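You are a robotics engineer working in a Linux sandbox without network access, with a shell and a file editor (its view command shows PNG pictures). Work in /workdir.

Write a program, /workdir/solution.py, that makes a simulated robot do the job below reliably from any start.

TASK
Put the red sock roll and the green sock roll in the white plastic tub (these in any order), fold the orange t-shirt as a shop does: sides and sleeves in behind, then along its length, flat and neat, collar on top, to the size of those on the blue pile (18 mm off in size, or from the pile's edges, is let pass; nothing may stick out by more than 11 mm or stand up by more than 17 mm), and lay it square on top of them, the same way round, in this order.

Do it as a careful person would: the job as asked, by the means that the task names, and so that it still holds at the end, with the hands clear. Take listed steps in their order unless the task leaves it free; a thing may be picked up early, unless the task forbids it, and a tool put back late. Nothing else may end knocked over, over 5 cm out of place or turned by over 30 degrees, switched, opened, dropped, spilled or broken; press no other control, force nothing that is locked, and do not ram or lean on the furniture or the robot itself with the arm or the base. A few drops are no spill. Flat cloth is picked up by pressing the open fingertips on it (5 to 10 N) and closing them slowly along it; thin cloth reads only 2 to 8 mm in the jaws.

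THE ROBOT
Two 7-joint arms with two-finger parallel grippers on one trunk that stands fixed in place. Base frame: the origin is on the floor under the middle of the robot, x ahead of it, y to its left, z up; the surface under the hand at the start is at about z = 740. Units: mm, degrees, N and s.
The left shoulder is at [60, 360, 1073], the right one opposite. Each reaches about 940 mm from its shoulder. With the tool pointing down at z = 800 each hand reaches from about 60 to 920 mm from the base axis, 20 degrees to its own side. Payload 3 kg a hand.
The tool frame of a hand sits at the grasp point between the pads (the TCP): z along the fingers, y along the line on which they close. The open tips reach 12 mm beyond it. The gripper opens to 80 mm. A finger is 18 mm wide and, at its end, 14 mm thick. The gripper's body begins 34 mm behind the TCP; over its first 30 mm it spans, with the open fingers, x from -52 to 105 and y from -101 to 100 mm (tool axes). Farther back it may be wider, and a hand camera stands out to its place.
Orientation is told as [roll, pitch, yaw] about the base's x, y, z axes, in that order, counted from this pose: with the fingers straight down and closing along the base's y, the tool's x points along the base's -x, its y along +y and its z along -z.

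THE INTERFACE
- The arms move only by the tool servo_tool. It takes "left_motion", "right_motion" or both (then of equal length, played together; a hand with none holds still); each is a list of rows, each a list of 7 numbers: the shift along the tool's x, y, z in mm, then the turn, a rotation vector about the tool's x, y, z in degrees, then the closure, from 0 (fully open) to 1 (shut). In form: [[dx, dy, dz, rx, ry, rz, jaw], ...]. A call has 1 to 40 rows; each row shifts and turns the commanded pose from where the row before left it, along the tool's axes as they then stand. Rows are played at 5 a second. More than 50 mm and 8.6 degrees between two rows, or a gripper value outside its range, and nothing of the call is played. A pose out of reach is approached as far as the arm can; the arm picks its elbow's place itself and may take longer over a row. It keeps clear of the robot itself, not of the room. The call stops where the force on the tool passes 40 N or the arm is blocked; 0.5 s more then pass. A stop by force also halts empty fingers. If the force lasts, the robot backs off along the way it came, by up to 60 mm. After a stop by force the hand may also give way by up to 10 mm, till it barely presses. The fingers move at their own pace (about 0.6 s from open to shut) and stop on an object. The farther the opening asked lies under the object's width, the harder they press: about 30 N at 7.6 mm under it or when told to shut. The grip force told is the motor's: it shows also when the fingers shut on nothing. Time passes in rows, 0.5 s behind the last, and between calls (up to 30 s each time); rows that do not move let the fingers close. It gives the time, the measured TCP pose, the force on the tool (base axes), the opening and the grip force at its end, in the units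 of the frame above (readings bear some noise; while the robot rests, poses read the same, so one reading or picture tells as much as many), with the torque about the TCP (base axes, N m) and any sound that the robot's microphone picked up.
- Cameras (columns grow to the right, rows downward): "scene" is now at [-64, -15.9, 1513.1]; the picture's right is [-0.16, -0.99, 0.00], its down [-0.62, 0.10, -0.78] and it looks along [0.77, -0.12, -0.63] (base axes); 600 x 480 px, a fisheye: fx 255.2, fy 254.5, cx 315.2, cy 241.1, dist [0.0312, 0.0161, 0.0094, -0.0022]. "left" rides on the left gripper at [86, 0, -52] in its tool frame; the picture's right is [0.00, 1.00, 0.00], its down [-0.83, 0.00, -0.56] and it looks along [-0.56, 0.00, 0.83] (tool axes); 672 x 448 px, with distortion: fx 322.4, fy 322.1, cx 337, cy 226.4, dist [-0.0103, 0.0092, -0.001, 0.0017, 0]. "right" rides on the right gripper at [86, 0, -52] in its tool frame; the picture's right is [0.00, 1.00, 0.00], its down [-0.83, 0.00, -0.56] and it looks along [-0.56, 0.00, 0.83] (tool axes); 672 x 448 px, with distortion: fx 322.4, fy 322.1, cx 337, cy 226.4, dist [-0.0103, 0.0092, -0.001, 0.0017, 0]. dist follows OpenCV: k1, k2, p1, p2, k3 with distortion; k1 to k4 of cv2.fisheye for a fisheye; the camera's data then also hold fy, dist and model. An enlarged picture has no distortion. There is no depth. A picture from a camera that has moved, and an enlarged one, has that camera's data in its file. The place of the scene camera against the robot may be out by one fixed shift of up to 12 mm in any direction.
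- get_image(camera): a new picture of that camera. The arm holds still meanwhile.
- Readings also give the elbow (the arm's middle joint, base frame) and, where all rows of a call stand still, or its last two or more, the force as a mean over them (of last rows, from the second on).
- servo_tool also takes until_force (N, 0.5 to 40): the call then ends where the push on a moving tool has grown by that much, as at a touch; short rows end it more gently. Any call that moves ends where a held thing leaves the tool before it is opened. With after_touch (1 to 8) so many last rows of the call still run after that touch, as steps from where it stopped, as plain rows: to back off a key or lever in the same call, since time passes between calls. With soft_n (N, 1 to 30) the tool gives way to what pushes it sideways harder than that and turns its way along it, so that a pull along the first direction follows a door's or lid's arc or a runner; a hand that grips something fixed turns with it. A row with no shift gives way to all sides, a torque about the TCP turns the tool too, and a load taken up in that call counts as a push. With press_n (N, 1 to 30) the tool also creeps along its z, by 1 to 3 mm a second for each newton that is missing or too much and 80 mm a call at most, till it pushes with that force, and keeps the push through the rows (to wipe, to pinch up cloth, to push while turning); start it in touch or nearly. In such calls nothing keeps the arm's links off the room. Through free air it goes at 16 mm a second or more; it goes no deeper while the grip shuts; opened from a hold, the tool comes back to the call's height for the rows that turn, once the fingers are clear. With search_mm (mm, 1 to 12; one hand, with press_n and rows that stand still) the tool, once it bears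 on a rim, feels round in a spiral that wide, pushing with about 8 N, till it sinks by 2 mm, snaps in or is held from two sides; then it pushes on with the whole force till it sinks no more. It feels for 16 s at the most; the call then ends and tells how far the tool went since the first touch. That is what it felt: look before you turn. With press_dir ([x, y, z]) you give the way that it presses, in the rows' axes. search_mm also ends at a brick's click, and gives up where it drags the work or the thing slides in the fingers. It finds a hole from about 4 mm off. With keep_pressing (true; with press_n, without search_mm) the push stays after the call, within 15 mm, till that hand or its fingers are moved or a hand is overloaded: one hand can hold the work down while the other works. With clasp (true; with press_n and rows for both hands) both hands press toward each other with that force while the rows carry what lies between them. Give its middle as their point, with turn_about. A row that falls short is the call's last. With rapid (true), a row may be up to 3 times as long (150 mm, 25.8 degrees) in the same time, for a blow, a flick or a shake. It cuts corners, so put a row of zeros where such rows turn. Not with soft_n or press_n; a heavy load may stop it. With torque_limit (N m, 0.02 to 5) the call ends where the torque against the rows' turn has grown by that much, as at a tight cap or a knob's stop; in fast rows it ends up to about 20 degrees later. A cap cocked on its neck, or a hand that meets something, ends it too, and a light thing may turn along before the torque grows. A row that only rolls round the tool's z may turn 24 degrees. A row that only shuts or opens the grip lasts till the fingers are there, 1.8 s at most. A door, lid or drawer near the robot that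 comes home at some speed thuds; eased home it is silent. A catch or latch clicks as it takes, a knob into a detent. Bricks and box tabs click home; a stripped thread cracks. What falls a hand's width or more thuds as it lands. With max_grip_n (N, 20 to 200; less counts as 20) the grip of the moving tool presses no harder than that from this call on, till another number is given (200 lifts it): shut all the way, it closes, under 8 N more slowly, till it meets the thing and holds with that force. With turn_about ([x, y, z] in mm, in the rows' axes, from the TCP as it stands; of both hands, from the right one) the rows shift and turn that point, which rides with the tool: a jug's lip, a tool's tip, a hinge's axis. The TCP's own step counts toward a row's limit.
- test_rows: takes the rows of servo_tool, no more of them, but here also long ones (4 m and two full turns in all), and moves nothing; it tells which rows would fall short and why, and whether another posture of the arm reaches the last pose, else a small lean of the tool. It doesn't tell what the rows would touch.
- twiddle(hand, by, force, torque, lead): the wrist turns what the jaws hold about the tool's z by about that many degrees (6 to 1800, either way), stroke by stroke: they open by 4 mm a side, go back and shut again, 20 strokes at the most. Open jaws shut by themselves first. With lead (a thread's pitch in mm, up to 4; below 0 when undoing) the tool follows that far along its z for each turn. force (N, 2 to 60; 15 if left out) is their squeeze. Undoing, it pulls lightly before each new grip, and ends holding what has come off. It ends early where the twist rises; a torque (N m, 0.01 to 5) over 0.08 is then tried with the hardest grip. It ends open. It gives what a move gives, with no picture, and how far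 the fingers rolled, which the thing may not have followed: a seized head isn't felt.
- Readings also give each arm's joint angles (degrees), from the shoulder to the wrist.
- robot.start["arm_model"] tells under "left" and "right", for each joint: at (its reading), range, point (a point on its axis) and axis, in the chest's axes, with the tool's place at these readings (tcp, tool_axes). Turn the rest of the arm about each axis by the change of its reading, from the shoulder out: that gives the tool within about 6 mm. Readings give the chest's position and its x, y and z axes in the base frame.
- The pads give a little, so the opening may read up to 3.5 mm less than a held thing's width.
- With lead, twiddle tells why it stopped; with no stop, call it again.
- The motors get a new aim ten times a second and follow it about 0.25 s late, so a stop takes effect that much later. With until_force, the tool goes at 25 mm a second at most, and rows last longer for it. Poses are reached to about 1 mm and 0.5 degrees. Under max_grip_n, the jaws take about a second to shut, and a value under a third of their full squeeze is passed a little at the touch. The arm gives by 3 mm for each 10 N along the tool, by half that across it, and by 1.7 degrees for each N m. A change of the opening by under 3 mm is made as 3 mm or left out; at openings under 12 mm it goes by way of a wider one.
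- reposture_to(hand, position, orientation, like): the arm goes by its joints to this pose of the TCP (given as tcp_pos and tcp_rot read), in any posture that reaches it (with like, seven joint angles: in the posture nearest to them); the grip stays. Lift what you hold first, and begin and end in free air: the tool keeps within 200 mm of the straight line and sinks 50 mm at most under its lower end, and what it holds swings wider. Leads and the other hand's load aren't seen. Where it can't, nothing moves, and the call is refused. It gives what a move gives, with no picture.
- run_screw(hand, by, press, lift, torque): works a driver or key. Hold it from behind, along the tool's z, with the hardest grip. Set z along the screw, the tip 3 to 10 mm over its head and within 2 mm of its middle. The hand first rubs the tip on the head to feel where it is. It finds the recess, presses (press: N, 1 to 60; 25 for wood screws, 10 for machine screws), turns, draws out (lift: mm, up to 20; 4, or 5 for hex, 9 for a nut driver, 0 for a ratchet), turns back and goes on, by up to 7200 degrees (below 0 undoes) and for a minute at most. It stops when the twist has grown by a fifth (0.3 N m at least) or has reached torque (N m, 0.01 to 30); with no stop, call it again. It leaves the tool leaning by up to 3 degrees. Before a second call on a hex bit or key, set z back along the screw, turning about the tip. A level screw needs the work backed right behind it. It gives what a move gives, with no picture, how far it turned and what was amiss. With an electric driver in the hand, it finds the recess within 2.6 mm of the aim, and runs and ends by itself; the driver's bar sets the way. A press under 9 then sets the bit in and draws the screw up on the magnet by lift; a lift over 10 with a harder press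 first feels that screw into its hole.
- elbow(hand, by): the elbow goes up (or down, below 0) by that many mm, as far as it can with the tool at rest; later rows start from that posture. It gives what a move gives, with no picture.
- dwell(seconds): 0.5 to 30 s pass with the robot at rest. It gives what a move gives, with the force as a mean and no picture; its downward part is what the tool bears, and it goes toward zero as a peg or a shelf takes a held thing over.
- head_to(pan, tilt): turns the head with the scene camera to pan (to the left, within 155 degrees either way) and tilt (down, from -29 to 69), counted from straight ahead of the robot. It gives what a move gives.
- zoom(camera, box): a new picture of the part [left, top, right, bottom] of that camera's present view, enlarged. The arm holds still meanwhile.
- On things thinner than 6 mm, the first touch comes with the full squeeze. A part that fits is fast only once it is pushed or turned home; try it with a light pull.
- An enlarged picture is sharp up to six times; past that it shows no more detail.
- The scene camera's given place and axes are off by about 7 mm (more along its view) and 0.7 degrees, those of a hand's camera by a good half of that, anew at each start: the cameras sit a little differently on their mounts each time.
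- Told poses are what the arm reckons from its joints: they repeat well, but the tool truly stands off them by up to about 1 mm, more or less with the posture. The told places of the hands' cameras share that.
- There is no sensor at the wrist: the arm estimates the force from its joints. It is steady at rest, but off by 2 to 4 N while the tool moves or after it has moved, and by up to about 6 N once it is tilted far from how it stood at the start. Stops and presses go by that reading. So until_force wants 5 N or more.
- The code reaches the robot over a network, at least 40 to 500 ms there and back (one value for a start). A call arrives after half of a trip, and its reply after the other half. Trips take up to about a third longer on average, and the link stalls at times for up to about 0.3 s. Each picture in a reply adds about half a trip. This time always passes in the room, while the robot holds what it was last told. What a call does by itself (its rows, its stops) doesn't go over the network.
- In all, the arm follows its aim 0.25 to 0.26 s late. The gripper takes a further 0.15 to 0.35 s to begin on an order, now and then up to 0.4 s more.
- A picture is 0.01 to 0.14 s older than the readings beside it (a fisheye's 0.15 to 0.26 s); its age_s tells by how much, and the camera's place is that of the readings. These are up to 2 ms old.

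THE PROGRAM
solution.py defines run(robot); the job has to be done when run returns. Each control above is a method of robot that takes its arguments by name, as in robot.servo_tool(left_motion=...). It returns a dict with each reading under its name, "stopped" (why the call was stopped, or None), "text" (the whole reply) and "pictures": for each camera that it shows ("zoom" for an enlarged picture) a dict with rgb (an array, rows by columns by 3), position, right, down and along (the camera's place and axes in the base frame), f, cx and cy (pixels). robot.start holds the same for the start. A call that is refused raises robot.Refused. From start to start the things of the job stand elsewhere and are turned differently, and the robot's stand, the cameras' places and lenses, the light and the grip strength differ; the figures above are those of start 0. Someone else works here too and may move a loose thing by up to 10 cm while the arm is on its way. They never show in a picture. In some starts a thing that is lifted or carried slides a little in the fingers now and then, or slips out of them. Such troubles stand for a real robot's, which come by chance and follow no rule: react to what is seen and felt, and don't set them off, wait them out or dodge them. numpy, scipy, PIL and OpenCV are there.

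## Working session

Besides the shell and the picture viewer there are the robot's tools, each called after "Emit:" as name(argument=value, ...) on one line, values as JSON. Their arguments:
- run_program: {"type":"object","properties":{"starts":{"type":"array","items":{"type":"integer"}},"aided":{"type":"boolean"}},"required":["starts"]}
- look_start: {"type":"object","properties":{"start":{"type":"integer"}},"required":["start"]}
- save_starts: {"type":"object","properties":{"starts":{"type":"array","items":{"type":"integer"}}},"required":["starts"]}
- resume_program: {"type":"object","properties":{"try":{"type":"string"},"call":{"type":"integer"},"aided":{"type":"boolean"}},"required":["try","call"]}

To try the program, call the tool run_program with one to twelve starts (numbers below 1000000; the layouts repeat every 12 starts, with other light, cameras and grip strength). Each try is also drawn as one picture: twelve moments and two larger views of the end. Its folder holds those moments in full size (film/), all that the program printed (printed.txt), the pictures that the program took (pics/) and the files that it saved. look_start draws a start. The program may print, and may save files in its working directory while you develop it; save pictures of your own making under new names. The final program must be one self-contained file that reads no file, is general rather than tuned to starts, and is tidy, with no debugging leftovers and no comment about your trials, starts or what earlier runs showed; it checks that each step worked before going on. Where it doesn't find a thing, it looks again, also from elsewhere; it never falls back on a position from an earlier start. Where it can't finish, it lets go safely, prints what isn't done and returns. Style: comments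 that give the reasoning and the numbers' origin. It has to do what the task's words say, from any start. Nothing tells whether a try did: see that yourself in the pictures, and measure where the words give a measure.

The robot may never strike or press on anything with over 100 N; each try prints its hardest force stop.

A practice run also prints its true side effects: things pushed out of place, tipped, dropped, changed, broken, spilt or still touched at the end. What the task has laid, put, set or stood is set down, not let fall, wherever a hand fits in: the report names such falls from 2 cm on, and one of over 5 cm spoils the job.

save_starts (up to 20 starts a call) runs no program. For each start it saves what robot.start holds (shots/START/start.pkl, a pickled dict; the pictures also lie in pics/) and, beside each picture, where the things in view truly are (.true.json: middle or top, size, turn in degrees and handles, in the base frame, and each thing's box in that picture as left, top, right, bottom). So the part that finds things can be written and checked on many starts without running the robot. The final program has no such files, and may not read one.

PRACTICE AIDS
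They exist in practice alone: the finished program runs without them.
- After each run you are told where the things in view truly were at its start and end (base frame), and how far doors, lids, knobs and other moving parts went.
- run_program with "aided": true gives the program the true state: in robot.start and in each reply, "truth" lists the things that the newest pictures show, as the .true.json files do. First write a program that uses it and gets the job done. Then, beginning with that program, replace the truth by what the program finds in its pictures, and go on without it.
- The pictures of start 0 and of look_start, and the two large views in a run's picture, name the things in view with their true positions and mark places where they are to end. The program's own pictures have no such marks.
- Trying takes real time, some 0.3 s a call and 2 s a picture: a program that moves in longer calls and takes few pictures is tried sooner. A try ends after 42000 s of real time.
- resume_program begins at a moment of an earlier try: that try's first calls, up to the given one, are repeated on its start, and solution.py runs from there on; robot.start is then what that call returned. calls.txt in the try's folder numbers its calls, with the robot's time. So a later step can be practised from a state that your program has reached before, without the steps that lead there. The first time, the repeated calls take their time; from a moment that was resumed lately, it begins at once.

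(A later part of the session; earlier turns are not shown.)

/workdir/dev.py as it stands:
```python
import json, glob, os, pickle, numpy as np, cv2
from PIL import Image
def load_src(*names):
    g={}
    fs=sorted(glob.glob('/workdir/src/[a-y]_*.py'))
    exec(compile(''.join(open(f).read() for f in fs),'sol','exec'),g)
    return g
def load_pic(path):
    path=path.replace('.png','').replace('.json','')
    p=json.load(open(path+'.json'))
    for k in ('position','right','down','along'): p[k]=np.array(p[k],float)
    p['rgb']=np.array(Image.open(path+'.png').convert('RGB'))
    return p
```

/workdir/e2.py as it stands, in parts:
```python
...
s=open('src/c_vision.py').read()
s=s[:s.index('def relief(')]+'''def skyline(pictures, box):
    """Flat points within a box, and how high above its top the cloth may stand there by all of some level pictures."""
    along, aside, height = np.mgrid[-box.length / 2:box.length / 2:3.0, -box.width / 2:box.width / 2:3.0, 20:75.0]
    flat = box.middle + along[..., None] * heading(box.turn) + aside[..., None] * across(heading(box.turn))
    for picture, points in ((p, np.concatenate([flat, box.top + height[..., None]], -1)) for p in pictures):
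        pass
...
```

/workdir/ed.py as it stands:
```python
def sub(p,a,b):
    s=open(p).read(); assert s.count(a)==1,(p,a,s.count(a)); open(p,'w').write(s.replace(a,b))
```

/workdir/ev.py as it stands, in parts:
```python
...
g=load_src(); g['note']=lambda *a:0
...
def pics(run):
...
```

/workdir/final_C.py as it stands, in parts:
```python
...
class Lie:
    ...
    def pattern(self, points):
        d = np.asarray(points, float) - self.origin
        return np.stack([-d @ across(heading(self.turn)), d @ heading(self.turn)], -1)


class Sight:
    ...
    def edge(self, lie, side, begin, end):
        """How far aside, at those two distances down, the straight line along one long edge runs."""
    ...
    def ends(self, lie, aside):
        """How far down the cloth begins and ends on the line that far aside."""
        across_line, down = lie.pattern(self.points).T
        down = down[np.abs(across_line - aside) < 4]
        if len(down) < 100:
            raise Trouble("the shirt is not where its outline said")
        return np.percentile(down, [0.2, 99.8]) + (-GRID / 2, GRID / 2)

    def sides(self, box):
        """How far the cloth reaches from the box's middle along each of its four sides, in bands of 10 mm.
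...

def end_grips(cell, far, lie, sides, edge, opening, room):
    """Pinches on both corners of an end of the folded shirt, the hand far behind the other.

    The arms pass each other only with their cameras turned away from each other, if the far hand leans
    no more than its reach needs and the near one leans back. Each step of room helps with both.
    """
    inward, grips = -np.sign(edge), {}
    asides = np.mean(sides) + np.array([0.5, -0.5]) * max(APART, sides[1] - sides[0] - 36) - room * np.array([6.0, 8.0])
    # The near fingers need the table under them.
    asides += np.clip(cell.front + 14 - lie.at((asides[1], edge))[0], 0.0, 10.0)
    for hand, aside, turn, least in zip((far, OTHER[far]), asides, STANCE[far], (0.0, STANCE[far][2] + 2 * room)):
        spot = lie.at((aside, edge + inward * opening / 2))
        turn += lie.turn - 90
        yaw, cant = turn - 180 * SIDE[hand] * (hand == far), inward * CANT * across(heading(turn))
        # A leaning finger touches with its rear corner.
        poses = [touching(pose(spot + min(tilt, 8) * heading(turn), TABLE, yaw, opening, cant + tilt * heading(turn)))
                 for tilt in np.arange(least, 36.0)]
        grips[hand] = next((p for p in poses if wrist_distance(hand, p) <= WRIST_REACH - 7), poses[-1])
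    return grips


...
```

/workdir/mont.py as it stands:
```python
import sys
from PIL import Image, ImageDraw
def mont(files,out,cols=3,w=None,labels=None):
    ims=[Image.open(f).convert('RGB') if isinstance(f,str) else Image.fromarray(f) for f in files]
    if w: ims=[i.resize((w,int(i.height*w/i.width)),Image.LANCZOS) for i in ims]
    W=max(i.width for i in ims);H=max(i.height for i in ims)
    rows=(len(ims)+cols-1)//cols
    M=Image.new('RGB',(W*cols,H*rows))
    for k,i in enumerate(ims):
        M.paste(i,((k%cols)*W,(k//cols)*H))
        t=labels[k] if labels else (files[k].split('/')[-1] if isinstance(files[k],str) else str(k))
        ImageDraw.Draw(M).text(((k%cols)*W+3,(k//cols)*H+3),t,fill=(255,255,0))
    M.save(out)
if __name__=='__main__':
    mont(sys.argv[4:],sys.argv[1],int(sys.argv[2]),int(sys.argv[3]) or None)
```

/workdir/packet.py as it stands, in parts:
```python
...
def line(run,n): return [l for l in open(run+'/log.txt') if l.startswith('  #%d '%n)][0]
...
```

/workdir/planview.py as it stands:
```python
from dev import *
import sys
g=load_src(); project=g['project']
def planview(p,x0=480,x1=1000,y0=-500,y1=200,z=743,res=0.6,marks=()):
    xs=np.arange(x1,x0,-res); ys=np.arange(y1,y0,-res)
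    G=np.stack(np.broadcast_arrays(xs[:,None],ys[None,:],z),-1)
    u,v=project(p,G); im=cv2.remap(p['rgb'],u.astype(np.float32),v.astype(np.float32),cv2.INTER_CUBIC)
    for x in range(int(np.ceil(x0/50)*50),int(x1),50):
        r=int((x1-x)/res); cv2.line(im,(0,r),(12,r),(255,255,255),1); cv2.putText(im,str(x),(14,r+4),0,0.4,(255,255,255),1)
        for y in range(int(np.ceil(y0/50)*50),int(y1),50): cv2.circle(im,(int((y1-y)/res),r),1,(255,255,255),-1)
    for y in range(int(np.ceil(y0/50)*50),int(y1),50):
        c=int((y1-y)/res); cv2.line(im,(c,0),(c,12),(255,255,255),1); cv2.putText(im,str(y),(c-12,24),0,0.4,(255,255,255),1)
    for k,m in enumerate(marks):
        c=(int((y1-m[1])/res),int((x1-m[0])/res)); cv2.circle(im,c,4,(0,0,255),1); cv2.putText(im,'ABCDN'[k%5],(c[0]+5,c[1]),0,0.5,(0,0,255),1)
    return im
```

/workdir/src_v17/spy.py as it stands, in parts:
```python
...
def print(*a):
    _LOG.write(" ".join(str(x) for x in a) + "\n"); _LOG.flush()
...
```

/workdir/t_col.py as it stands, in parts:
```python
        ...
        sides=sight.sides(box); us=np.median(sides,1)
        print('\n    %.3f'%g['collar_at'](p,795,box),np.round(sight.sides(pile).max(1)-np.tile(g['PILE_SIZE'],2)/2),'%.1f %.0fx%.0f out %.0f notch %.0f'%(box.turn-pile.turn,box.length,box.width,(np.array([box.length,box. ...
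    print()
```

```bash
cd /workdir && cat ev2.py && cat ev.py | head -40
```

```text
from ev import *
Box,Lie=g['Box'],g['Lie']
class C:
    def __init__(s,pile,p): s.boxes={'pile':pile}; s.p=p
    def view_down(s,*a): return s.p
def truth(run):
    return TR[run.split('start')[1]]
TR={'101':(684,-412,5),'102':None,'103':(698,-392,9),'104':(700,-311,3),'105':(700,-429,5),'106':(678,-329,1),'107':(685,-506,2),'108':(699,-388,17),'109':(687,-368,8),'110':(684,-525,-5),'111':(693,-422,1)}
def analyse(run):
    P=pics(run)
    k=[i for i,p in enumerate(P) if is_side(p)]
    if not k: return
    low=[i for i,p in enumerate(P) if p['hand']=='right' and p['position'][2]<930 and not is_side(p) and i>len(P)-25 and p['position'][0]>780][-1]
    first=P[low+1]; bare=[p for p in P[:low] if p['hand']=='right' and p['position'][2]>1100][-1]
    pile0=g['find_box'](bare,'pile').turned_like(0)
    last=P[k[-1]+1]
    out=[]
    s,b,pl=g['see_stack'](C(pile0,first)); out.append((first,s,b,pl))
    full=[p for p in P[low+2:k[0]]]
    t=TR.get(run.split('start')[1])
    pile1=pl
    if full:
        f=g['find_box'](full[-1],'full pile').turned_like(0); pile1=pl.moved(f.middle,f.turn)
    s,b,pl=g['see_stack'](C(pile1,last)); out.append((last,s,b,pl))
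    groups=[]
    for i in k:
        if not groups or len(groups[-1])==3: groups.append([])
        groups[-1].append(P[i])
    return out,groups,pile1,t
if __name__=='__main__':
  ims=[];lab=[]
  for run in sorted(glob.glob('runs/%s_start*'%sys.argv[1])):
    r=analyse(run)
    if not r: continue
    out,groups,pile1,t=r
    print(run)
    for j,(p,s,b,pl) in enumerate(out):
        sides=s.sides(b); usual=np.median(sides,axis=1); o=(np.array([b.length,b.width]*2)/2-usual); notch=(usual-sides.min(1))
        bey=s.sides(pl).max(1)-np.tile(g['PILE_SIZE'],2)/2
        line='  %s %.0fx%.0f out %s notch %s beyond %s turn %.1f seam %.2f'%(p['name'],b.length,b.width,o,notch,bey,b.turn-pl.turn,g['collar_at'](p,s.z,b))
        if j and t:
            T=Box(t[:2],t[2],244,215,781); line+=' | vs truth %s %.1f pile est %s %.1f'%(s.sides(T).max(1)-np.array([122,107.5]*2),b.turn-t[2],pl.middle-t[:2],pl.turn-t[2])
        print(line)
    hs=[]
    for G in groups:
        sp,h=g['skyline'](G,Box(pile1.middle,pile1.turn,255,228,781)); lim=np.median([p['position'][2] for p in G])-781
        steep=(h-lim)/np.linalg.norm(sp-G[1]['position'][:2],axis=1); q=np.transpose(pile1.local(sp))
        hs.append('lim %.0f max %.0f h %.0f at %s'%(lim,h.max(),h[np.argmax(steep)],q[np.argmax(steep)]))
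    print('  ',' | '.join(hs))
    p,s,b,pl=out[-1]; c=np.array(t[:2]) if t else pl.middle; T=Box(c,t[2] if t else pl.turn,244,215,781)
    im=planview(p,c[0]-150,c[0]+150,c[1]-145,c[1]+145,z=795,res=0.75); cs=T.corners()
    cv2.polylines(im,[np.c_[(c[1]+145-cs[:,1])/0.75,(c[0]+150-cs[:,0])/0.75].astype(np.int32)],True,(255,0,0),1)
    ims.append(im); lab.append(run[-3:])
  mont(ims,'view/a.png',4,labels=lab)
"""evaluate unaided runs offline"""
from dev import *
import sys, re
from mont import mont
from planview import planview
g=load_src(); g['note']=lambda *a:0
np.set_printoptions(precision=0,suppress=True,linewidth=200)
CAM=np.linalg.inv(np.array([[0,1,0],[-.829,0,-.559],[-.559,0,.829]]).T)
def pics(run):
    fs=[f for f in sorted(glob.glob(run+'/pics/*.png')) if not os.path.basename(f).startswith('000')]
    P=[]
    for f in fs:
        p=load_pic(f); p['hand']=re.search('left|right',os.path.basename(f))[0]; p['name']=os.path.basename(f)[:3]
        p['tool']=np.stack([p['right'],p['down'],p['along']],1)@CAM; P.append(p)
    c=run+'/errors.pkl'
    if not os.path.exists(c): pickle.dump(g['mount_errors'](P[:6]),open(c,'wb'))
    E=pickle.load(open(c,'rb'))
    return [g['remounted'](p,E[p['hand']]) for p in P]
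def is_side(p): return abs(p['along'][2])<0.2
def is_down(p): return p['hand']=='right' and -0.3<p['along'][0]<-0.1 and False
if __name__=='__main__':
    for run in sorted(glob.glob('runs/%s_start*'%sys.argv[1])):
        P=pics(run); print(run,*['%s%s(%d,%d,%d|%.2f)'%(p['name'],p['hand'][0],*p['position'],p['along'][2]) for p in P[-20:]])
```

```bash
cd /workdir && python3 - <<'EOF'
from ed import sub
sub('ev2.py',"'111':(693,-422,1)}","'111':(693,-422,1),'112':(678,-476,-4),'113':(684,-412,4),'114':None,'115':(698,-392,10),'116':(699,-309,0),'117':(698,-427,3),'118':(679,-332,1),'119':(684,-505,3),'120':(700,-383,18),'121':(687,-369,8),'122':(686,-523,-5),'123':(695,-423,1)}")
EOF
timeout 560 python3 ev2.py 033; cat runs/033_start*/printed.txt
```

```text
runs/033_start112
  205 237x226 out [3. 4. 2. 3.] notch [10.  9.  3.  3.] beyond [-1.  7. -2. 15.] turn 5.2 seam 0.09
  269 232x226 out [ 1.  2. -0.  4.] notch [ 9. 15.  4.  3.] beyond [-5.  7. -4.  4.] turn 0.0 seam 0.09 | vs truth [-4.  5. -1. 16.] 4.0 pile est [ 2. -5.] 4.0
   lim 33 max 39 h 38 at [-56.  93.] | lim 33 max 35 h 35 at [ 74. -81.] | lim 36 max 31 h 30 at [-14.  96.]
runs/033_start113
  196 244x227 out [16.  4.  1.  7.] notch [7. 3. 7. 2.] beyond [-4. 10.  8.  2.] turn 2.7 seam 0.09
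  260 242x228 out [15.  4.  1.  8.] notch [5. 5. 7. 2.] beyond [-8. 10.  9.  4.] turn 2.7 seam 0.09 | vs truth [-12.   4.  10.   8.] 3.1 pile est [-2. -5.] 0.4
   lim 33 max 39 h 39 at [-46.  72.] | lim 34 max 31 h 30 at [ 40. 102.] | lim 33 max 31 h 30 at [ 40. 102.]
runs/033_start114
  207 233x221 out [3. 4. 4. 4.] notch [ 2.  2. 12.  2.] beyond [ 11.   9. -18.   1.] turn 3.5 seam 0.10
  288 232x222 out [2. 5. 3. 4.] notch [ 2.  3. 11.  4.] beyond [ 10.   9. -17.  -1.] turn 2.8 seam 0.10
   lim 32 max 41 h 41 at [-31.  78.] | lim 33 max 36 h 36 at [-71. -78.] | lim 35 max 34 h 34 at [104. -84.]
runs/033_start115
  219 237x219 out [5. 2. 2. 2.] notch [10.  6.  5.  2.] beyond [-2.  3. -2.  5.] turn 1.1 seam 0.10
  295 235x219 out [3. 2. 3. 1.] notch [12.  4.  2.  1.] beyond [-8.  4.  2.  1.] turn -0.1 seam 0.10 | vs truth [-9. -2. -0.  7.] 0.3 pile est [ 2. -6.] 0.3
   lim 32 max 42 h 39 at [-71.  51.] | lim 34 max 41 h 41 at [100. -33.] | lim 36 max 33 h 33 at [-38. 102.]
runs/033_start116
  208 232x221 out [4. 2. 1. 4.] notch [10.  3.  2.  5.] beyond [-8.  2. -2.  5.] turn 0.6 seam 0.09
  260 231x221 out [3. 1. 1. 2.] notch [8. 2. 2. 4.] beyond [-11.   5.   1.   2.] turn 0.3 seam 0.10 | vs truth [-14.  -0.   1.   7.] 1.7 pile est [-1. -4.] 1.4
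   lim 33 max 48 h 48 at [85. 66.] | lim 34 max 33 h 33 at [-86. -15.]
runs/033_start117
  213 232x220 out [4. 2. 2. 5.] notch [8. 2. 4. 5.] beyond [-6.  8.  5.  2.] turn -3.7 seam 0.09
  286 238x219 out [7. 1. 2. 2.] notch [11.  2.  8.  4.] beyond [-8.  6.  4.  1.] turn 0.5 seam 0.05 | vs truth [-7.  3.  6.  6.] -2.5 pile est [-0. -6.] -3.0
   lim 32 max 50 h 50 at [ 83. -36.] | lim 34 max 44 h 44 at [37. 33.] | lim 36 max 34 h 34 at [ 79. -81.]
runs/033_start118
  209 234x213 out [2. 4. 1. 5.] notch [2. 3. 4. 4.] beyond [-1.  1. -3.  4.] turn 3.6 seam 0.09
  260 235x214 out [2. 4. 1. 5.] notch [2. 4. 3. 4.] beyond [-3.  2. -3. -1.] turn 0.4 seam 0.10 | vs truth [-5. -1. -1.  5.] 3.6 pile est [-3. -2.] 3.2
   lim 31 max 41 h 40 at [-52.  51.] | lim 35 max 32 h 31 at [88. 93.]
runs/033_start119
  193 239x219 out [6. 8. 2. 2.] notch [ 1. 16.  9.  1.] beyond [ 11.   7. -13.  -2.] turn -0.4 seam 0.10
  245 240x218 out [6. 4. 1. 1.] notch [ 4. 21.  9.  1.] beyond [-1.  3.  1.  2.] turn -1.7 seam 0.10 | vs truth [ 4. -3. -9.  6.] -1.0 pile est [ 7. -6.] 0.7
   lim 33 max 38 h 38 at [-77.  60.] | lim 33 max 32 h 32 at [104.  78.]
runs/033_start120
  210 236x214 out [4. 0. 1. 4.] notch [ 4. 12.  4.  2.] beyond [-1.  1. -5.  4.] turn 1.5 seam 0.10
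  261 236x213 out [2. 1. 1. 3.] notch [ 3. 10.  5.  2.] beyond [-4. -1. -1.  0.] turn -0.4 seam 0.10 | vs truth [-3. -5. -4.  5.] 1.1 pile est [ 3. -2.] 1.5
   lim 33 max 38 h 38 at [ 77. -48.] | lim 34 max 34 h 34 at [-46.  99.]
runs/033_start121
  210 240x209 out [5. 4. 3. 3.] notch [6. 7. 6. 2.] beyond [ 5.  0. -7. -4.] turn 0.9 seam 0.06
  316 237x209 out [1. 3. 3. 4.] notch [5. 3. 5. 2.] beyond [-3. -2. -0. -3.] turn -0.3 seam 0.10 | vs truth [ 1. -5. -8.  0.] -0.4 pile est [ 6. -3.] -0.1
   lim 33 max 47 h 46 at [34. 81.] | lim 33 max 41 h 38 at [-101.  -69.] | lim 36 max 37 h 37 at [-85.  48.] | lim 37 max 34 h 30 at [103.  93.]
runs/033_start122
  195 233x219 out [4. 2. 2. 3.] notch [2. 3. 3. 6.] beyond [  4.  11. -10.  -2.] turn -2.9 seam 0.10
  251 235x218 out [5. 1. 1. 2.] notch [3. 1. 2. 8.] beyond [-5.  3. -2.  2.] turn -0.4 seam 0.10 | vs truth [ 3.  8. -9.  1.] -4.0 pile est [8. 0.] -3.6
   lim 32 max 34 h 34 at [-85.  57.] | lim 34 max 34 h 34 at [ 83. -81.]
runs/033_start123
  200 236x215 out [6. 3. 3. 1.] notch [ 3.  6. 12.  5.] beyond [-4.  7.  1.  2.] turn 2.9 seam 0.10
  247 237x214 out [6. 3. 3. 1.] notch [ 4.  2. 10.  2.] beyond [-9.  1.  4. -1.] turn 0.1 seam 0.10 | vs truth [-10.   2.   5.   4.] 2.7 pile est [-2. -2.] 2.6
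   lim 33 max 41 h 41 at [-68.  51.] | lim 34 max 34 h 34 at [100. -90.]
The shirt is tidied again: the folded shirt's edges are not straight
The shirt does not lie neatly folded on the pile: the folded shirt's edges are not straight
socks: a move was cut short: stopped in row 4 (right hand): the held thing left the tool; the commanded pose is now the measured one
```

View /workdir/view/a.png

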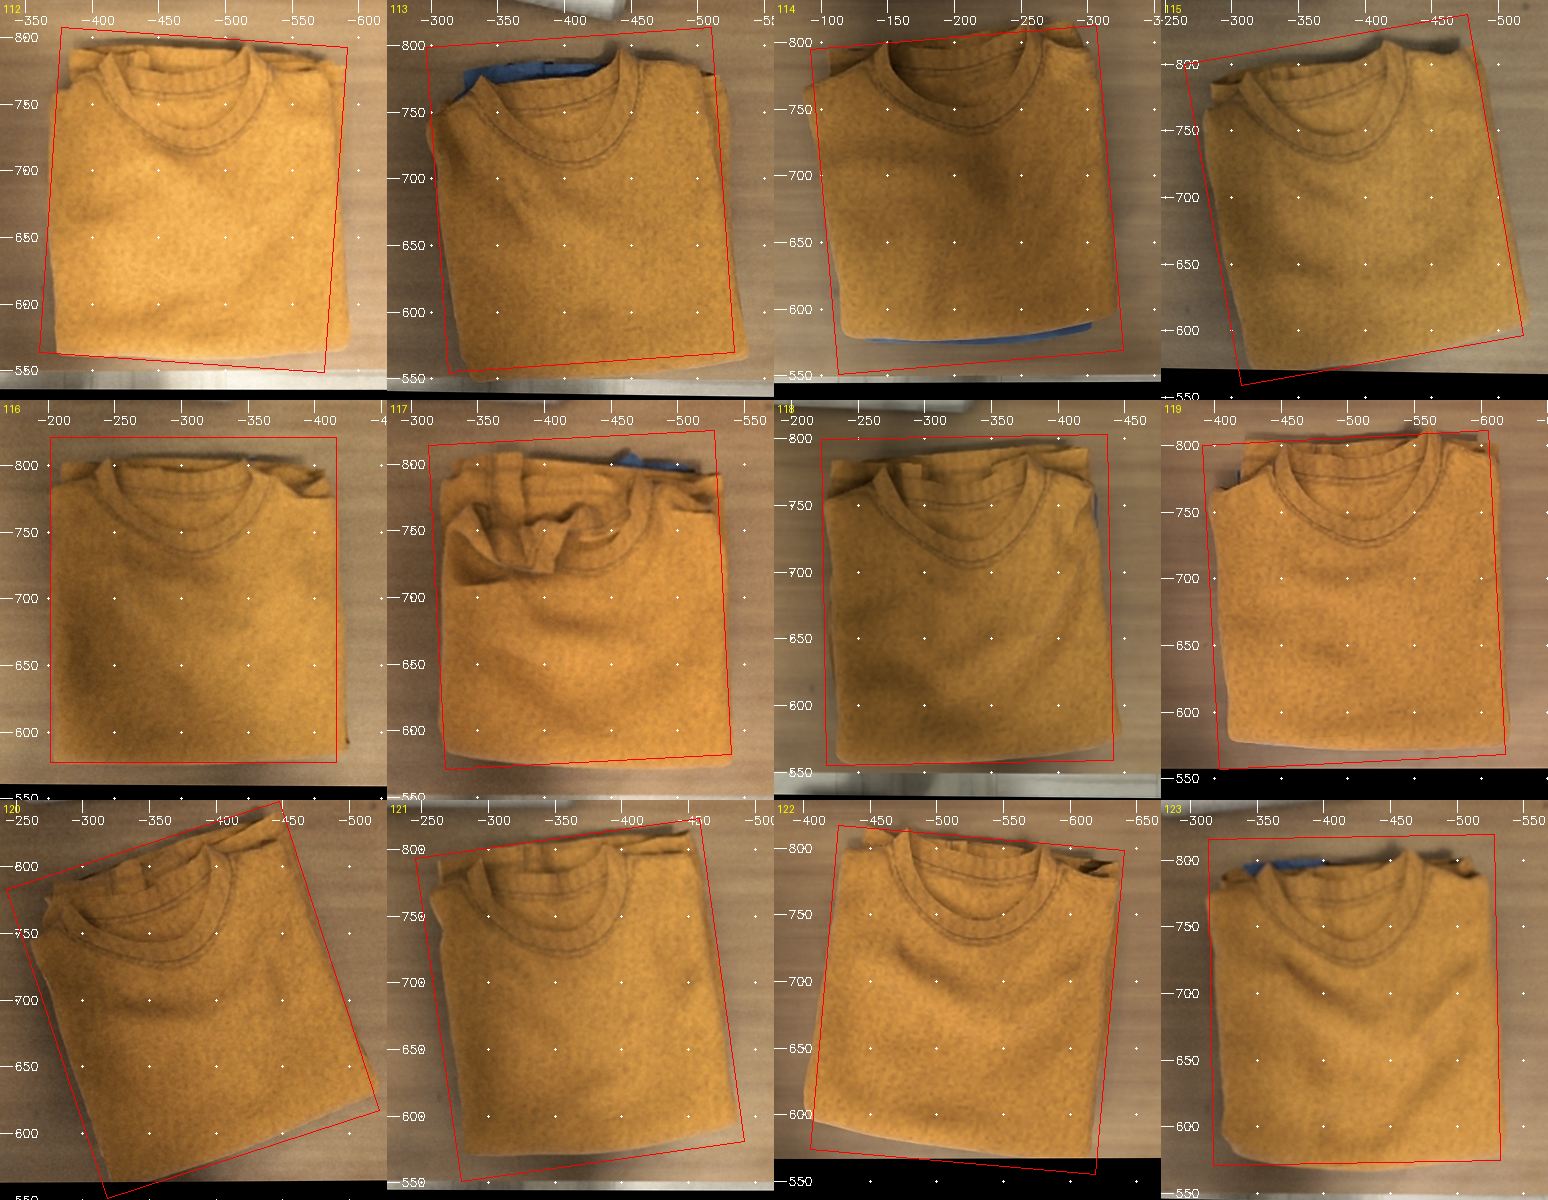

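```bash
cd /workdir && python3 - <<'EOF'
from ev import *
for r in ('117','113'):
    P=pics('runs/033_start'+r); print(r,*['%s%s(%d,%d,%d|%.2f)'%(p['name'],p['hand'][0],*p['position'],p['along'][2]) for p in P[-28:]])
EOF
cat mont.py; cat planview.py; tail -95 runs/033_start117/calls.txt | cut -c1-170
```

```text
117 136l(595,139,1180|-0.91) 146l(829,179,975|-0.83) 149l(826,99,921|-0.83) 156l(631,53,1099|-0.96) 159r(596,-432,1190|-0.92) 169r(598,-211,1192|-0.93) 171r(667,-207,1147|-0.96) 177l(633,54,1100|-0.96) 187l(475,113,848|-0.48) 188r(832,44,906|-0.86) 195l(632,55,1099|-0.96) 205l(474,113,846|-0.47) 206r(841,42,910|-0.89) 213r(667,-208,1146|-0.96) 223r(595,-432,1190|-0.92) 226r(433,-313,812|-0.01) 228r(406,-432,815|-0.02) 230r(434,-552,812|-0.01) 251r(432,-311,814|-0.01) 253r(406,-432,815|-0.02) 255r(432,-551,814|-0.01) 276r(435,-311,817|-0.01) 279r(405,-431,816|-0.02) 281r(433,-552,817|-0.01) 286r(676,-436,1148|-0.97) 291l(595,307,1181|-0.91) 300l(593,305,1180|-0.90) 305r(865,-327,1152|-0.99)
113 122l(591,42,1186|-0.91) 131l(593,43,1186|-0.91) 137l(592,139,1185|-0.91) 148l(829,178,983|-0.83) 150l(848,97,924|-0.83) 157l(646,55,1096|-0.94) 160r(604,-416,1183|-0.94) 170r(606,-211,1183|-0.94) 172r(666,-210,1138|-0.97) 177l(644,55,1099|-0.94) 187l(491,109,850|-0.48) 188r(844,45,908|-0.93) 196r(668,-209,1137|-0.97) 206r(604,-418,1183|-0.94) 208r(416,-326,814|-0.02) 211r(401,-444,813|-0.01) 213r(438,-556,814|-0.02) 234r(415,-325,814|-0.02) 236r(402,-443,815|-0.02) 238r(438,-556,815|-0.02) 244r(662,-418,1137|-0.97) 250r(424,-322,813|-0.01) 252r(408,-441,814|-0.02) 254r(442,-554,813|-0.02) 260r(669,-419,1139|-0.97) 266l(593,258,1185|-0.91) 275l(587,259,1179|-0.88) 280r(847,-366,1141|-0.99)
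import sys
from PIL import Image, ImageDraw
def mont(files,out,cols=3,w=None,labels=None):
    ims=[Image.open(f).convert('RGB') if isinstance(f,str) else Image.fromarray(f) for f in files]
    if w: ims=[i.resize((w,int(i.height*w/i.width)),Image.LANCZOS) for i in ims]
    W=max(i.width for i in ims);H=max(i.height for i in ims)
    rows=(len(ims)+cols-1)//cols
    M=Image.new('RGB',(W*cols,H*rows))
    for k,i in enumerate(ims):
        M.paste(i,((k%cols)*W,(k//cols)*H))
        t=labels[k] if labels else (files[k].split('/')[-1] if isinstance(files[k],str) else str(k))
        ImageDraw.Draw(M).text(((k%cols)*W+3,(k//cols)*H+3),t,fill=(255,255,0))
    M.save(out)
if __name__=='__main__':
    mont(sys.argv[4:],sys.argv[1],int(sys.argv[2]),int(sys.argv[3]) or None)
from dev import *
import sys
g=load_src(); project=g['project']
def planview(p,x0=480,x1=1000,y0=-500,y1=200,z=743,res=0.6,marks=()):
    xs=np.arange(x1,x0,-res); ys=np.arange(y1,y0,-res)
    G=np.stack(np.broadcast_arrays(xs[:,None],ys[None,:],z),-1)
    u,v=project(p,G); im=cv2.remap(p['rgb'],u.astype(np.float32),v.astype(np.float32),cv2.INTER_CUBIC)
    for x in range(int(np.ceil(x0/50)*50),int(x1),50):
        r=int((x1-x)/res); cv2.line(im,(0,r),(12,r),(255,255,255),1); cv2.putText(im,str(x),(14,r+4),0,0.4,(255,255,255),1)
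        for y in range(int(np.ceil(y0/50)*50),int(y1),50): cv2.circle(im,(int((y1-y)/res),r),1,(255,255,255),-1)
    for y in range(int(np.ceil(y0/50)*50),int(y1),50):
        c=int((y1-y)/res); cv2.line(im,(c,0),(c,12),(255,255,255),1); cv2.putText(im,str(y),(c-12,24),0,0.4,(255,255,255),1)
    for k,m in enumerate(marks):
        c=(int((y1-m[1])/res),int((x1-m[0])/res)); cv2.circle(im,c,4,(0,0,255),1); cv2.putText(im,'ABCDN'[k%5],(c[0]+5,c[1]),0,0.5,(0,0,255),1)
    return im
171 406.0 s servo_tool
172 407.5 s servo_tool
173 410.6 s reposture_to
174 413.5 s reposture_to
175 416.8 s servo_tool
176 416.8 s get_image
177 418.3 s servo_tool
178 421.6 s servo_tool
179 422.7 s servo_tool
180 426.8 s servo_tool
181 427.9 s servo_tool
182 432.7 s servo_tool
183 433.5 s servo_tool
184 437.0 s servo_tool
185 437.1 s get_image
186 441.5 s servo_tool
187 441.5 s get_image
188 442.9 s servo_tool
189 443.0 s get_image
190 444.4 s servo_tool
191 444.4 s get_image
192 445.6 s servo_tool
193 446.4 s reposture_to
194 450.6 s reposture_to
195 453.0 s servo_tool
196 454.2 s servo_tool
197 455.9 s servo_tool
198 457.3 s servo_tool
199 458.8 s servo_tool
200 460.0 s servo_tool
201 461.7 s servo_tool
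202 463.2 s servo_tool
203 464.4 s servo_tool
204 465.5 s servo_tool
205 467.3 s servo_tool
206 468.6 s servo_tool
207 470.0 s servo_tool
208 470.8 s reposture_to
209 473.2 s reposture_to
210 478.0 s servo_tool
211 478.0 s get_image
212 479.7 s servo_tool
213 479.7 s get_image
214 481.1 s servo_tool
215 481.2 s get_image
216 482.4 s servo_tool
217 483.1 s reposture_to
218 487.0 s reposture_to
219 489.2 s servo_tool
220 490.4 s servo_tool
221 492.2 s servo_tool
222 493.7 s servo_tool
223 495.6 s servo_tool
224 496.8 s servo_tool
225 498.5 s servo_tool
226 499.9 s servo_tool
227 501.8 s servo_tool
228 502.9 s servo_tool
229 504.7 s servo_tool
230 506.0 s servo_tool
231 507.4 s servo_tool
232 508.1 s reposture_to
233 510.9 s reposture_to
234 515.1 s servo_tool
235 515.1 s get_image
236 516.9 s servo_tool
237 516.9 s get_image
238 518.1 s servo_tool
239 518.1 s get_image
240 519.3 s servo_tool
241 520.1 s reposture_to
242 523.9 s reposture_to
243 526.7 s servo_tool
244 526.7 s get_image
245 529.0 s servo_tool
246 530.5 s reposture_to
247 533.7 s reposture_to
248 535.6 s servo_tool
249 535.7 s get_image
250 538.8 s servo_tool
251 539.8 s servo_tool
252 542.9 s servo_tool
253 544.1 s servo_tool
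254 550.8 s servo_tool
255 551.6 s servo_tool
256 553.7 s servo_tool
257 553.8 s get_image
258 555.3 s servo_tool
259 557.4 s reposture_to
260 558.1 s reposture_to
261 563.3 s servo_tool
262 563.3 s get_image
263 565.3 s servo_tool
264 566.0 s reposture_to
265 570.8 s reposture_to
```

View /workdir/runs/033_start117/film.png

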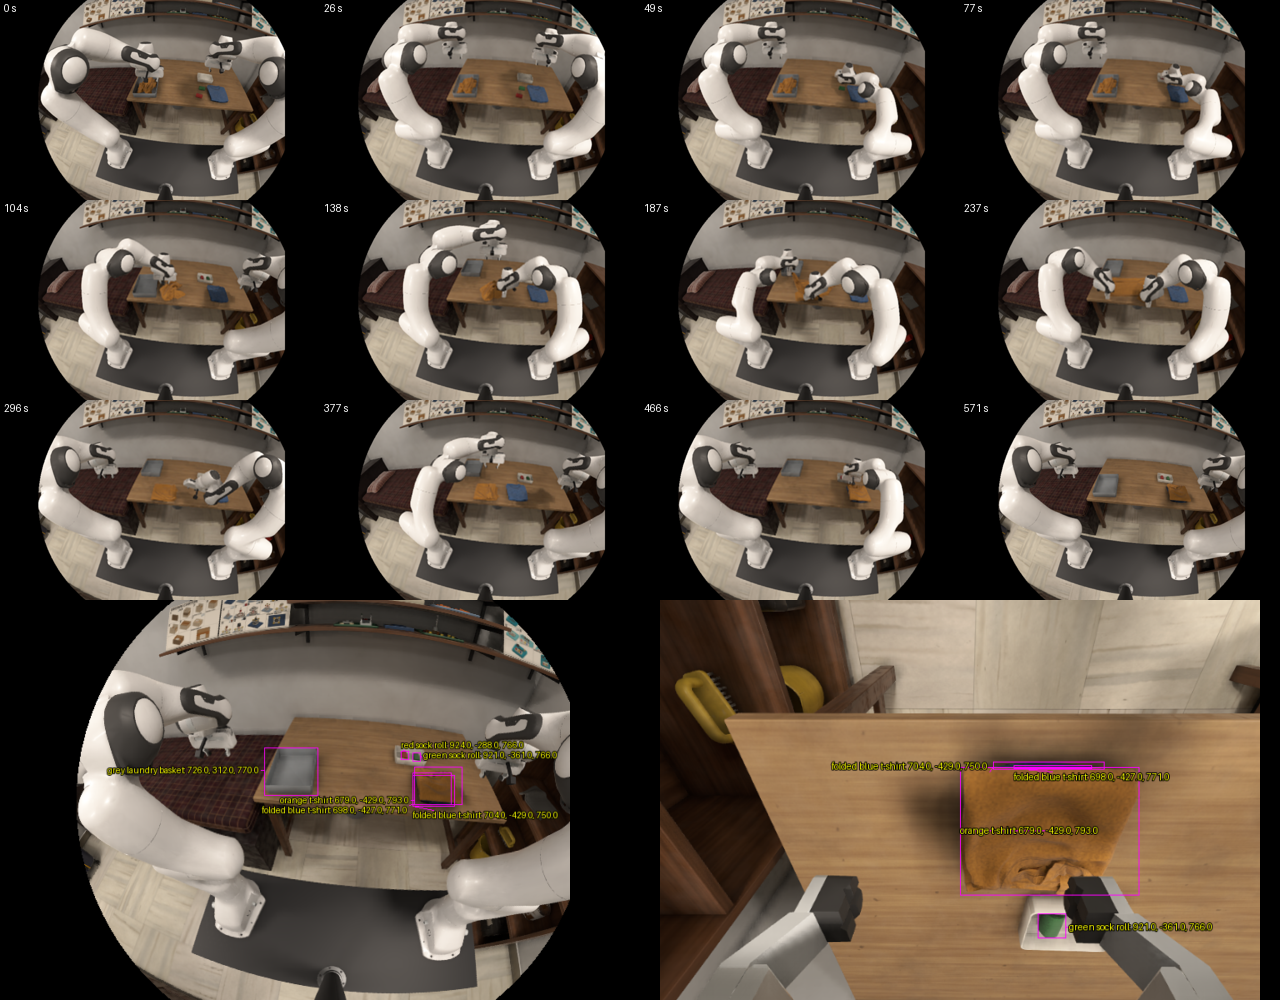

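```bash
cd /workdir && python3 - <<'EOF'
from ev import *
P={p['name']:p for p in pics('runs/033_start117')}
ims=[];lab=[]
for n in ('177','195'):
    ims.append(planview(P[n],510,810,-50,290,z=752,res=0.75)); lab.append(n)
for n in ('187','188','205','206'):
    ims.append(cv2.resize(P[n]['rgb'],(453,302))); lab.append(n)
ims.append(planview(P['213'],540,840,-380,-40,z=795,res=0.75)); lab.append('213')
ims.append(planview(P['223'],540,840,-600,-260,z=795,res=0.75)); lab.append('223')
for n in ('226','228','251','253'):
    ims.append(P[n]['rgb'][100:330,110:563].copy()); lab.append(n)
mont(ims,'view/a.png',4,labels=lab)
EOF
```

```text
(no output)
```

View /workdir/view/a.png

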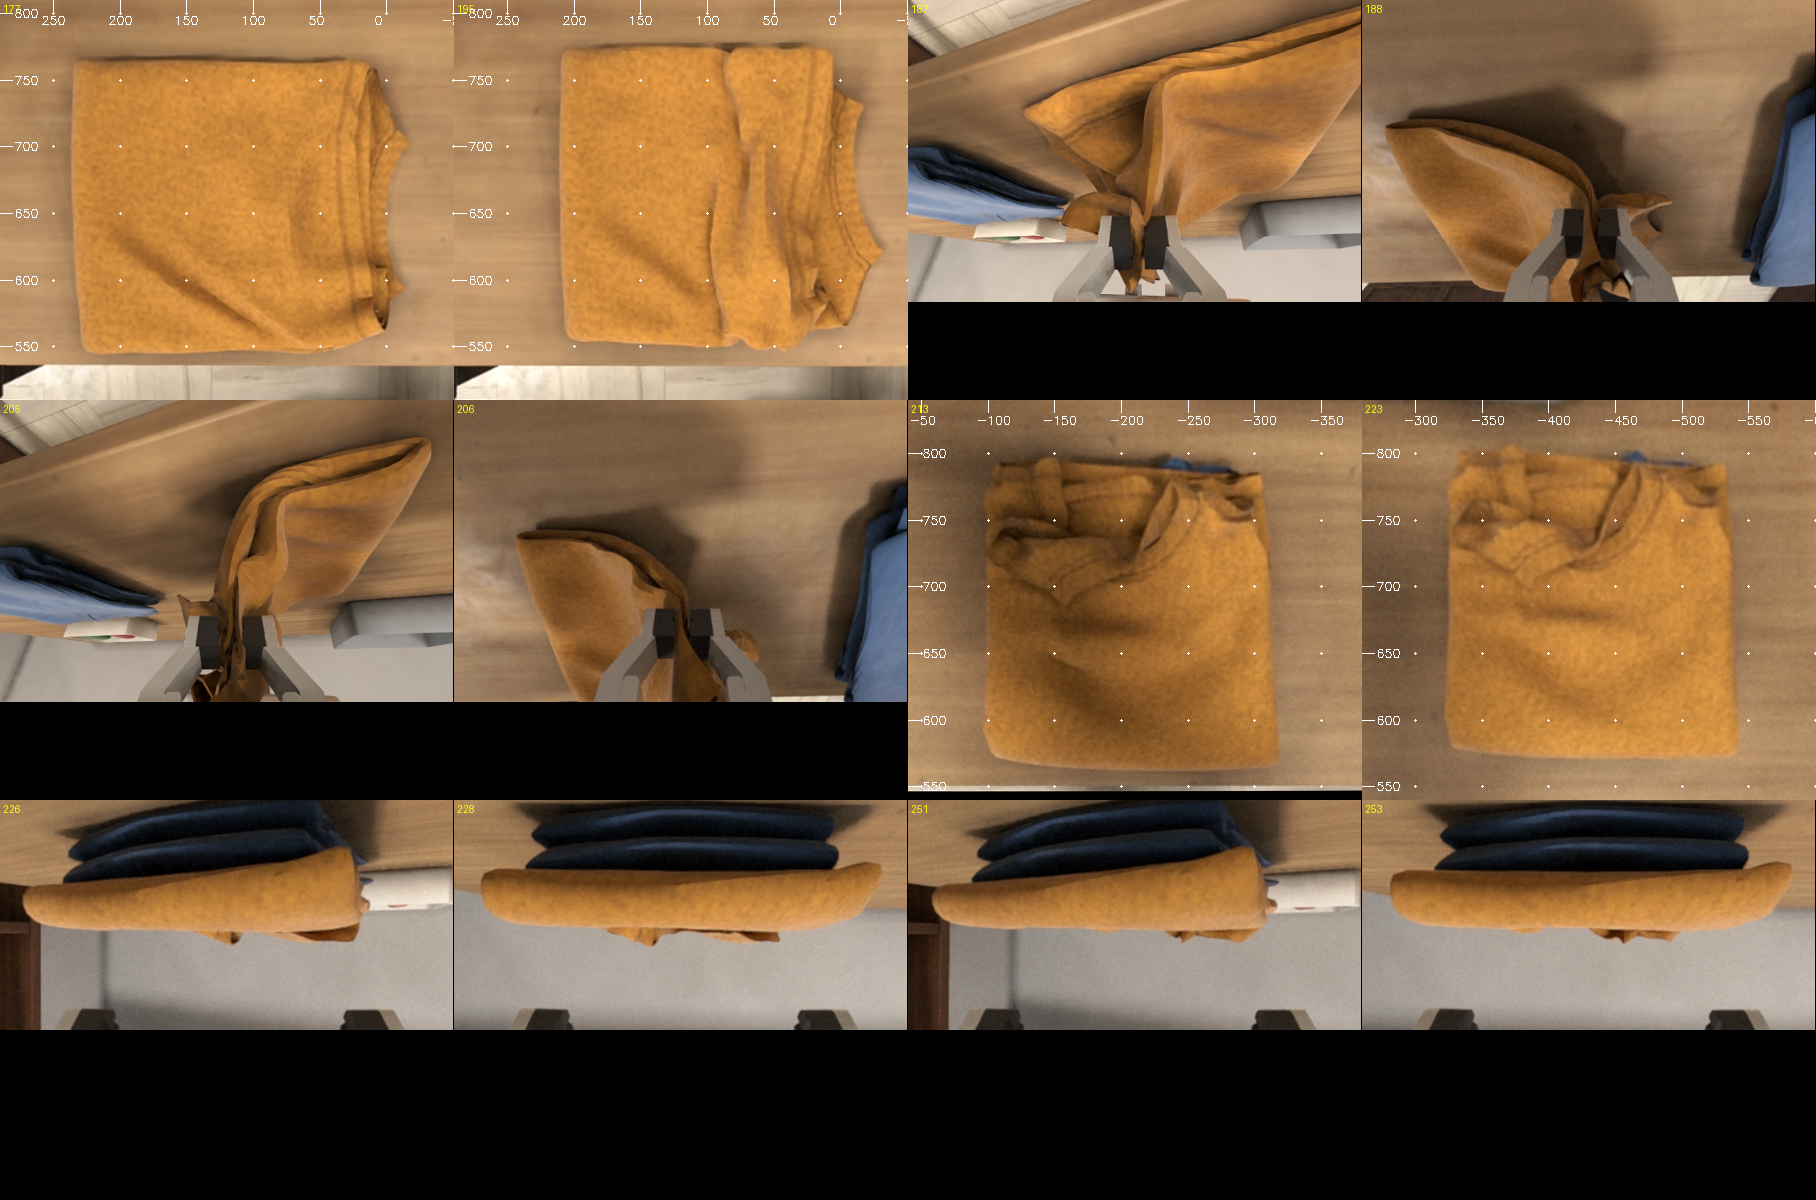

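```bash
cd /workdir && cat ev3.py && timeout 500 python3 ev3.py 033
```

```text
from ev import *
import kin
Box,Lie=g['Box'],g['Lie']
class Stop(Exception): pass
class A:
    def reposture(s,*a): pass
    def must(s,*a): pass
    def raise_elbows(s): pass
class C:
    arms=A()
def grab(cell,**grips): raise Stop(grips)
g['pinch']=grab
np.set_printoptions(precision=1)
ims=[];lab=[];G={}
for run in sorted(glob.glob('runs/%s_start*'%sys.argv[1])):
    P=pics(run); front=g['table_edges'](P[0])[0]; c=C(); c.front=front
    k=[i for i,p in enumerate(P) if p['hand']=='left' and 1080<p['position'][2]<1110 and 40<p['position'][1]<80 and p['position'][0]>610][-2:]
    p=P[k[1]]; sight=g['Sight'](p,752,front-20); box,lie=g['lengthwise'](sight)
    near,far=(sight.edge(lie,side,-90.,90.) for side in (-1,1))
    # collar from the two held views
    collar=Lie((front+g['INSET']+g['WIDTH']/2-2,-5.),90.)
    for q,f in ((P[k[0]-2],True),(P[k[0]-1],False)):
        c.picture=lambda h,q=q:q; collar=g['see_collar'](c,collar,f)
    tips=lie.pattern(collar.origin)[1]
    try: g['pinch_end'](c,'right',lie,(near[0],far[0]),tips+g['END_FROM'],g['END_PINCH'])
    except Stop as e: grips=e.args[0]
    G[run[-3:]]=(front,grips)
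    print(run[-3:],'front %.0f'%front,'box',box.middle,'%.1f %.0fx%.0f'%(box.turn,box.length,box.width),'near',near,'far',far,'collar',collar.origin,*grips.values(),'wd %.0f'%g['wrist_distance']('right',grips['right']))
    im=planview(p,510,800,-50,270,z=752,res=0.8)
    for q in grips.values():
        d=g['across'](g['heading'](q[3]))*q[6]/2
        a,b=[(int((270-v[1])/0.8),int((800-v[0])/0.8)) for v in (q[:2]+d,q[:2]-d)]; cv2.line(im,a,b,(255,0,0),2)
    ims.append(im); lab.append(run[-3:])
mont(ims,'view/a.png',4,labels=lab); pickle.dump(G,open('grips_B.pkl','wb'))Traceback (most recent call last):
  File "/workdir/ev3.py", line 25, in <module>
    try: g['pinch_end'](c,'right',lie,(near[0],far[0]),tips+g['END_FROM'],g['END_PINCH'])
         ~~~~~~~~~~~~~~^^^^^^^^^^^^^^^^^^^^^^^^^^^^^^^^^^^^^^^^^^^^^^^^^^^^^^^^^^^^^^^^^^
  File "sol", line 1438, in pinch_end
  File "sol", line 1020, in approach
AttributeError: 'A' object has no attribute 'go'
```

View /workdir/view/a.png

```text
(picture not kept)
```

```bash
cd /workdir && cat > ev3.py <<'EOF'
from ev import *
Box,Lie=g['Box'],g['Lie']
class C: pass
np.set_printoptions(precision=1)
ims=[];lab=[]
for run in sorted(glob.glob('runs/%s_start*'%sys.argv[1])):
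    P=pics(run); front=g['table_edges'](P[0])[0]; c=C(); c.front=front
    k=[i for i,p in enumerate(P) if p['hand']=='left' and 1080<p['position'][2]<1110 and 40<p['position'][1]<80 and p['position'][0]>610][:2]
    p=P[k[1]]; sight=g['Sight'](p,752,front-20); box,lie=g['lengthwise'](sight)
    near,far=(sight.edge(lie,side,-90.,90.) for side in (-1,1))
    collar=Lie((front+g['INSET']+g['WIDTH']/2-2,-5.),90.)
    for q,f in ((P[k[0]-2],True),(P[k[0]-1],False)):
        c.picture=lambda h,q=q:q; collar=g['see_collar'](c,collar,f)
    tips=lie.pattern(collar.origin)[1]
    grips=g['end_grips'](c,'right',lie,(near[0],far[0]),tips+g['END_FROM'],g['END_PINCH'],0)
    mid=(near[0]+far[0])/2
    s0=g['Sight'](P[k[0]],752,front-20); b0,_=g['lengthwise'](s0); sides=s0.sides(b0); usual=np.median(sides,axis=1)
    out,notch=(np.array([b0.length,b0.width]*2)/2-usual).max(),(usual-sides.min(1)).max()
    print(run[-3:],'box',box.middle,'%.1f %.0fx%.0f'%(box.turn,box.length,box.width),'near',near,'far',far,'collar',collar.origin,'ends',np.array([sight.ends(lie,mid+a)[0]-tips for a in (-89,-57,0,57,89)]),'fold',np.array([sight.ends(lie,mid+a)[1]-tips for a in (-80,0,80)]),'out %.0f notch %.0f'%(out,notch))
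    im=planview(p,510,800,-50,270,z=752,res=0.8)
    for q in grips.values():
        d=g['across'](g['heading'](q[3]))*q[6]/2
        a,b=[(int((270-v[1])/0.8),int((800-v[0])/0.8)) for v in (q[:2]+d,q[:2]-d)]; cv2.line(im,a,b,(255,0,0),2)
    ims.append(im); lab.append(run[-3:])
mont(ims,sys.argv[2],4,labels=lab)
EOF
(timeout 500 python3 ev3.py 033 view/a.png > /tmp/c.txt 2>&1 & timeout 500 python3 ev3.py 031 view/b.png > /tmp/b.txt 2>&1; wait); cat /tmp/c.txt /tmp/b.txt
```

```text
Traceback (most recent call last):
  File "/workdir/ev3.py", line 13, in <module>
    c.picture=lambda h,q=q:q; collar=g['see_collar'](c,collar,f)
                                     ~~~~~~~~~~~~~~~^^^^^^^^^^^^
  File "sol", line 1470, in see_collar
Trouble: the collar is out of sight
100 box [673.2 118. ] 92.8 253x211 near [-103.2  -99.9] far [103.6 103.1] collar [671.5 -12. ] ends [22.6  5.8 16.8 12.7 21.6] fold [250.6 252.8 250.4] out 11 notch 6
Traceback (most recent call last):
  File "/workdir/ev3.py", line 13, in <module>
    c.picture=lambda h,q=q:q; collar=g['see_collar'](c,collar,f)
                                     ~~~~~~~~~~~~~~~^^^^^^^^^^^^
  File "sol", line 1470, in see_collar
Trouble: the collar is out of sight
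```

View /workdir/view/a.png

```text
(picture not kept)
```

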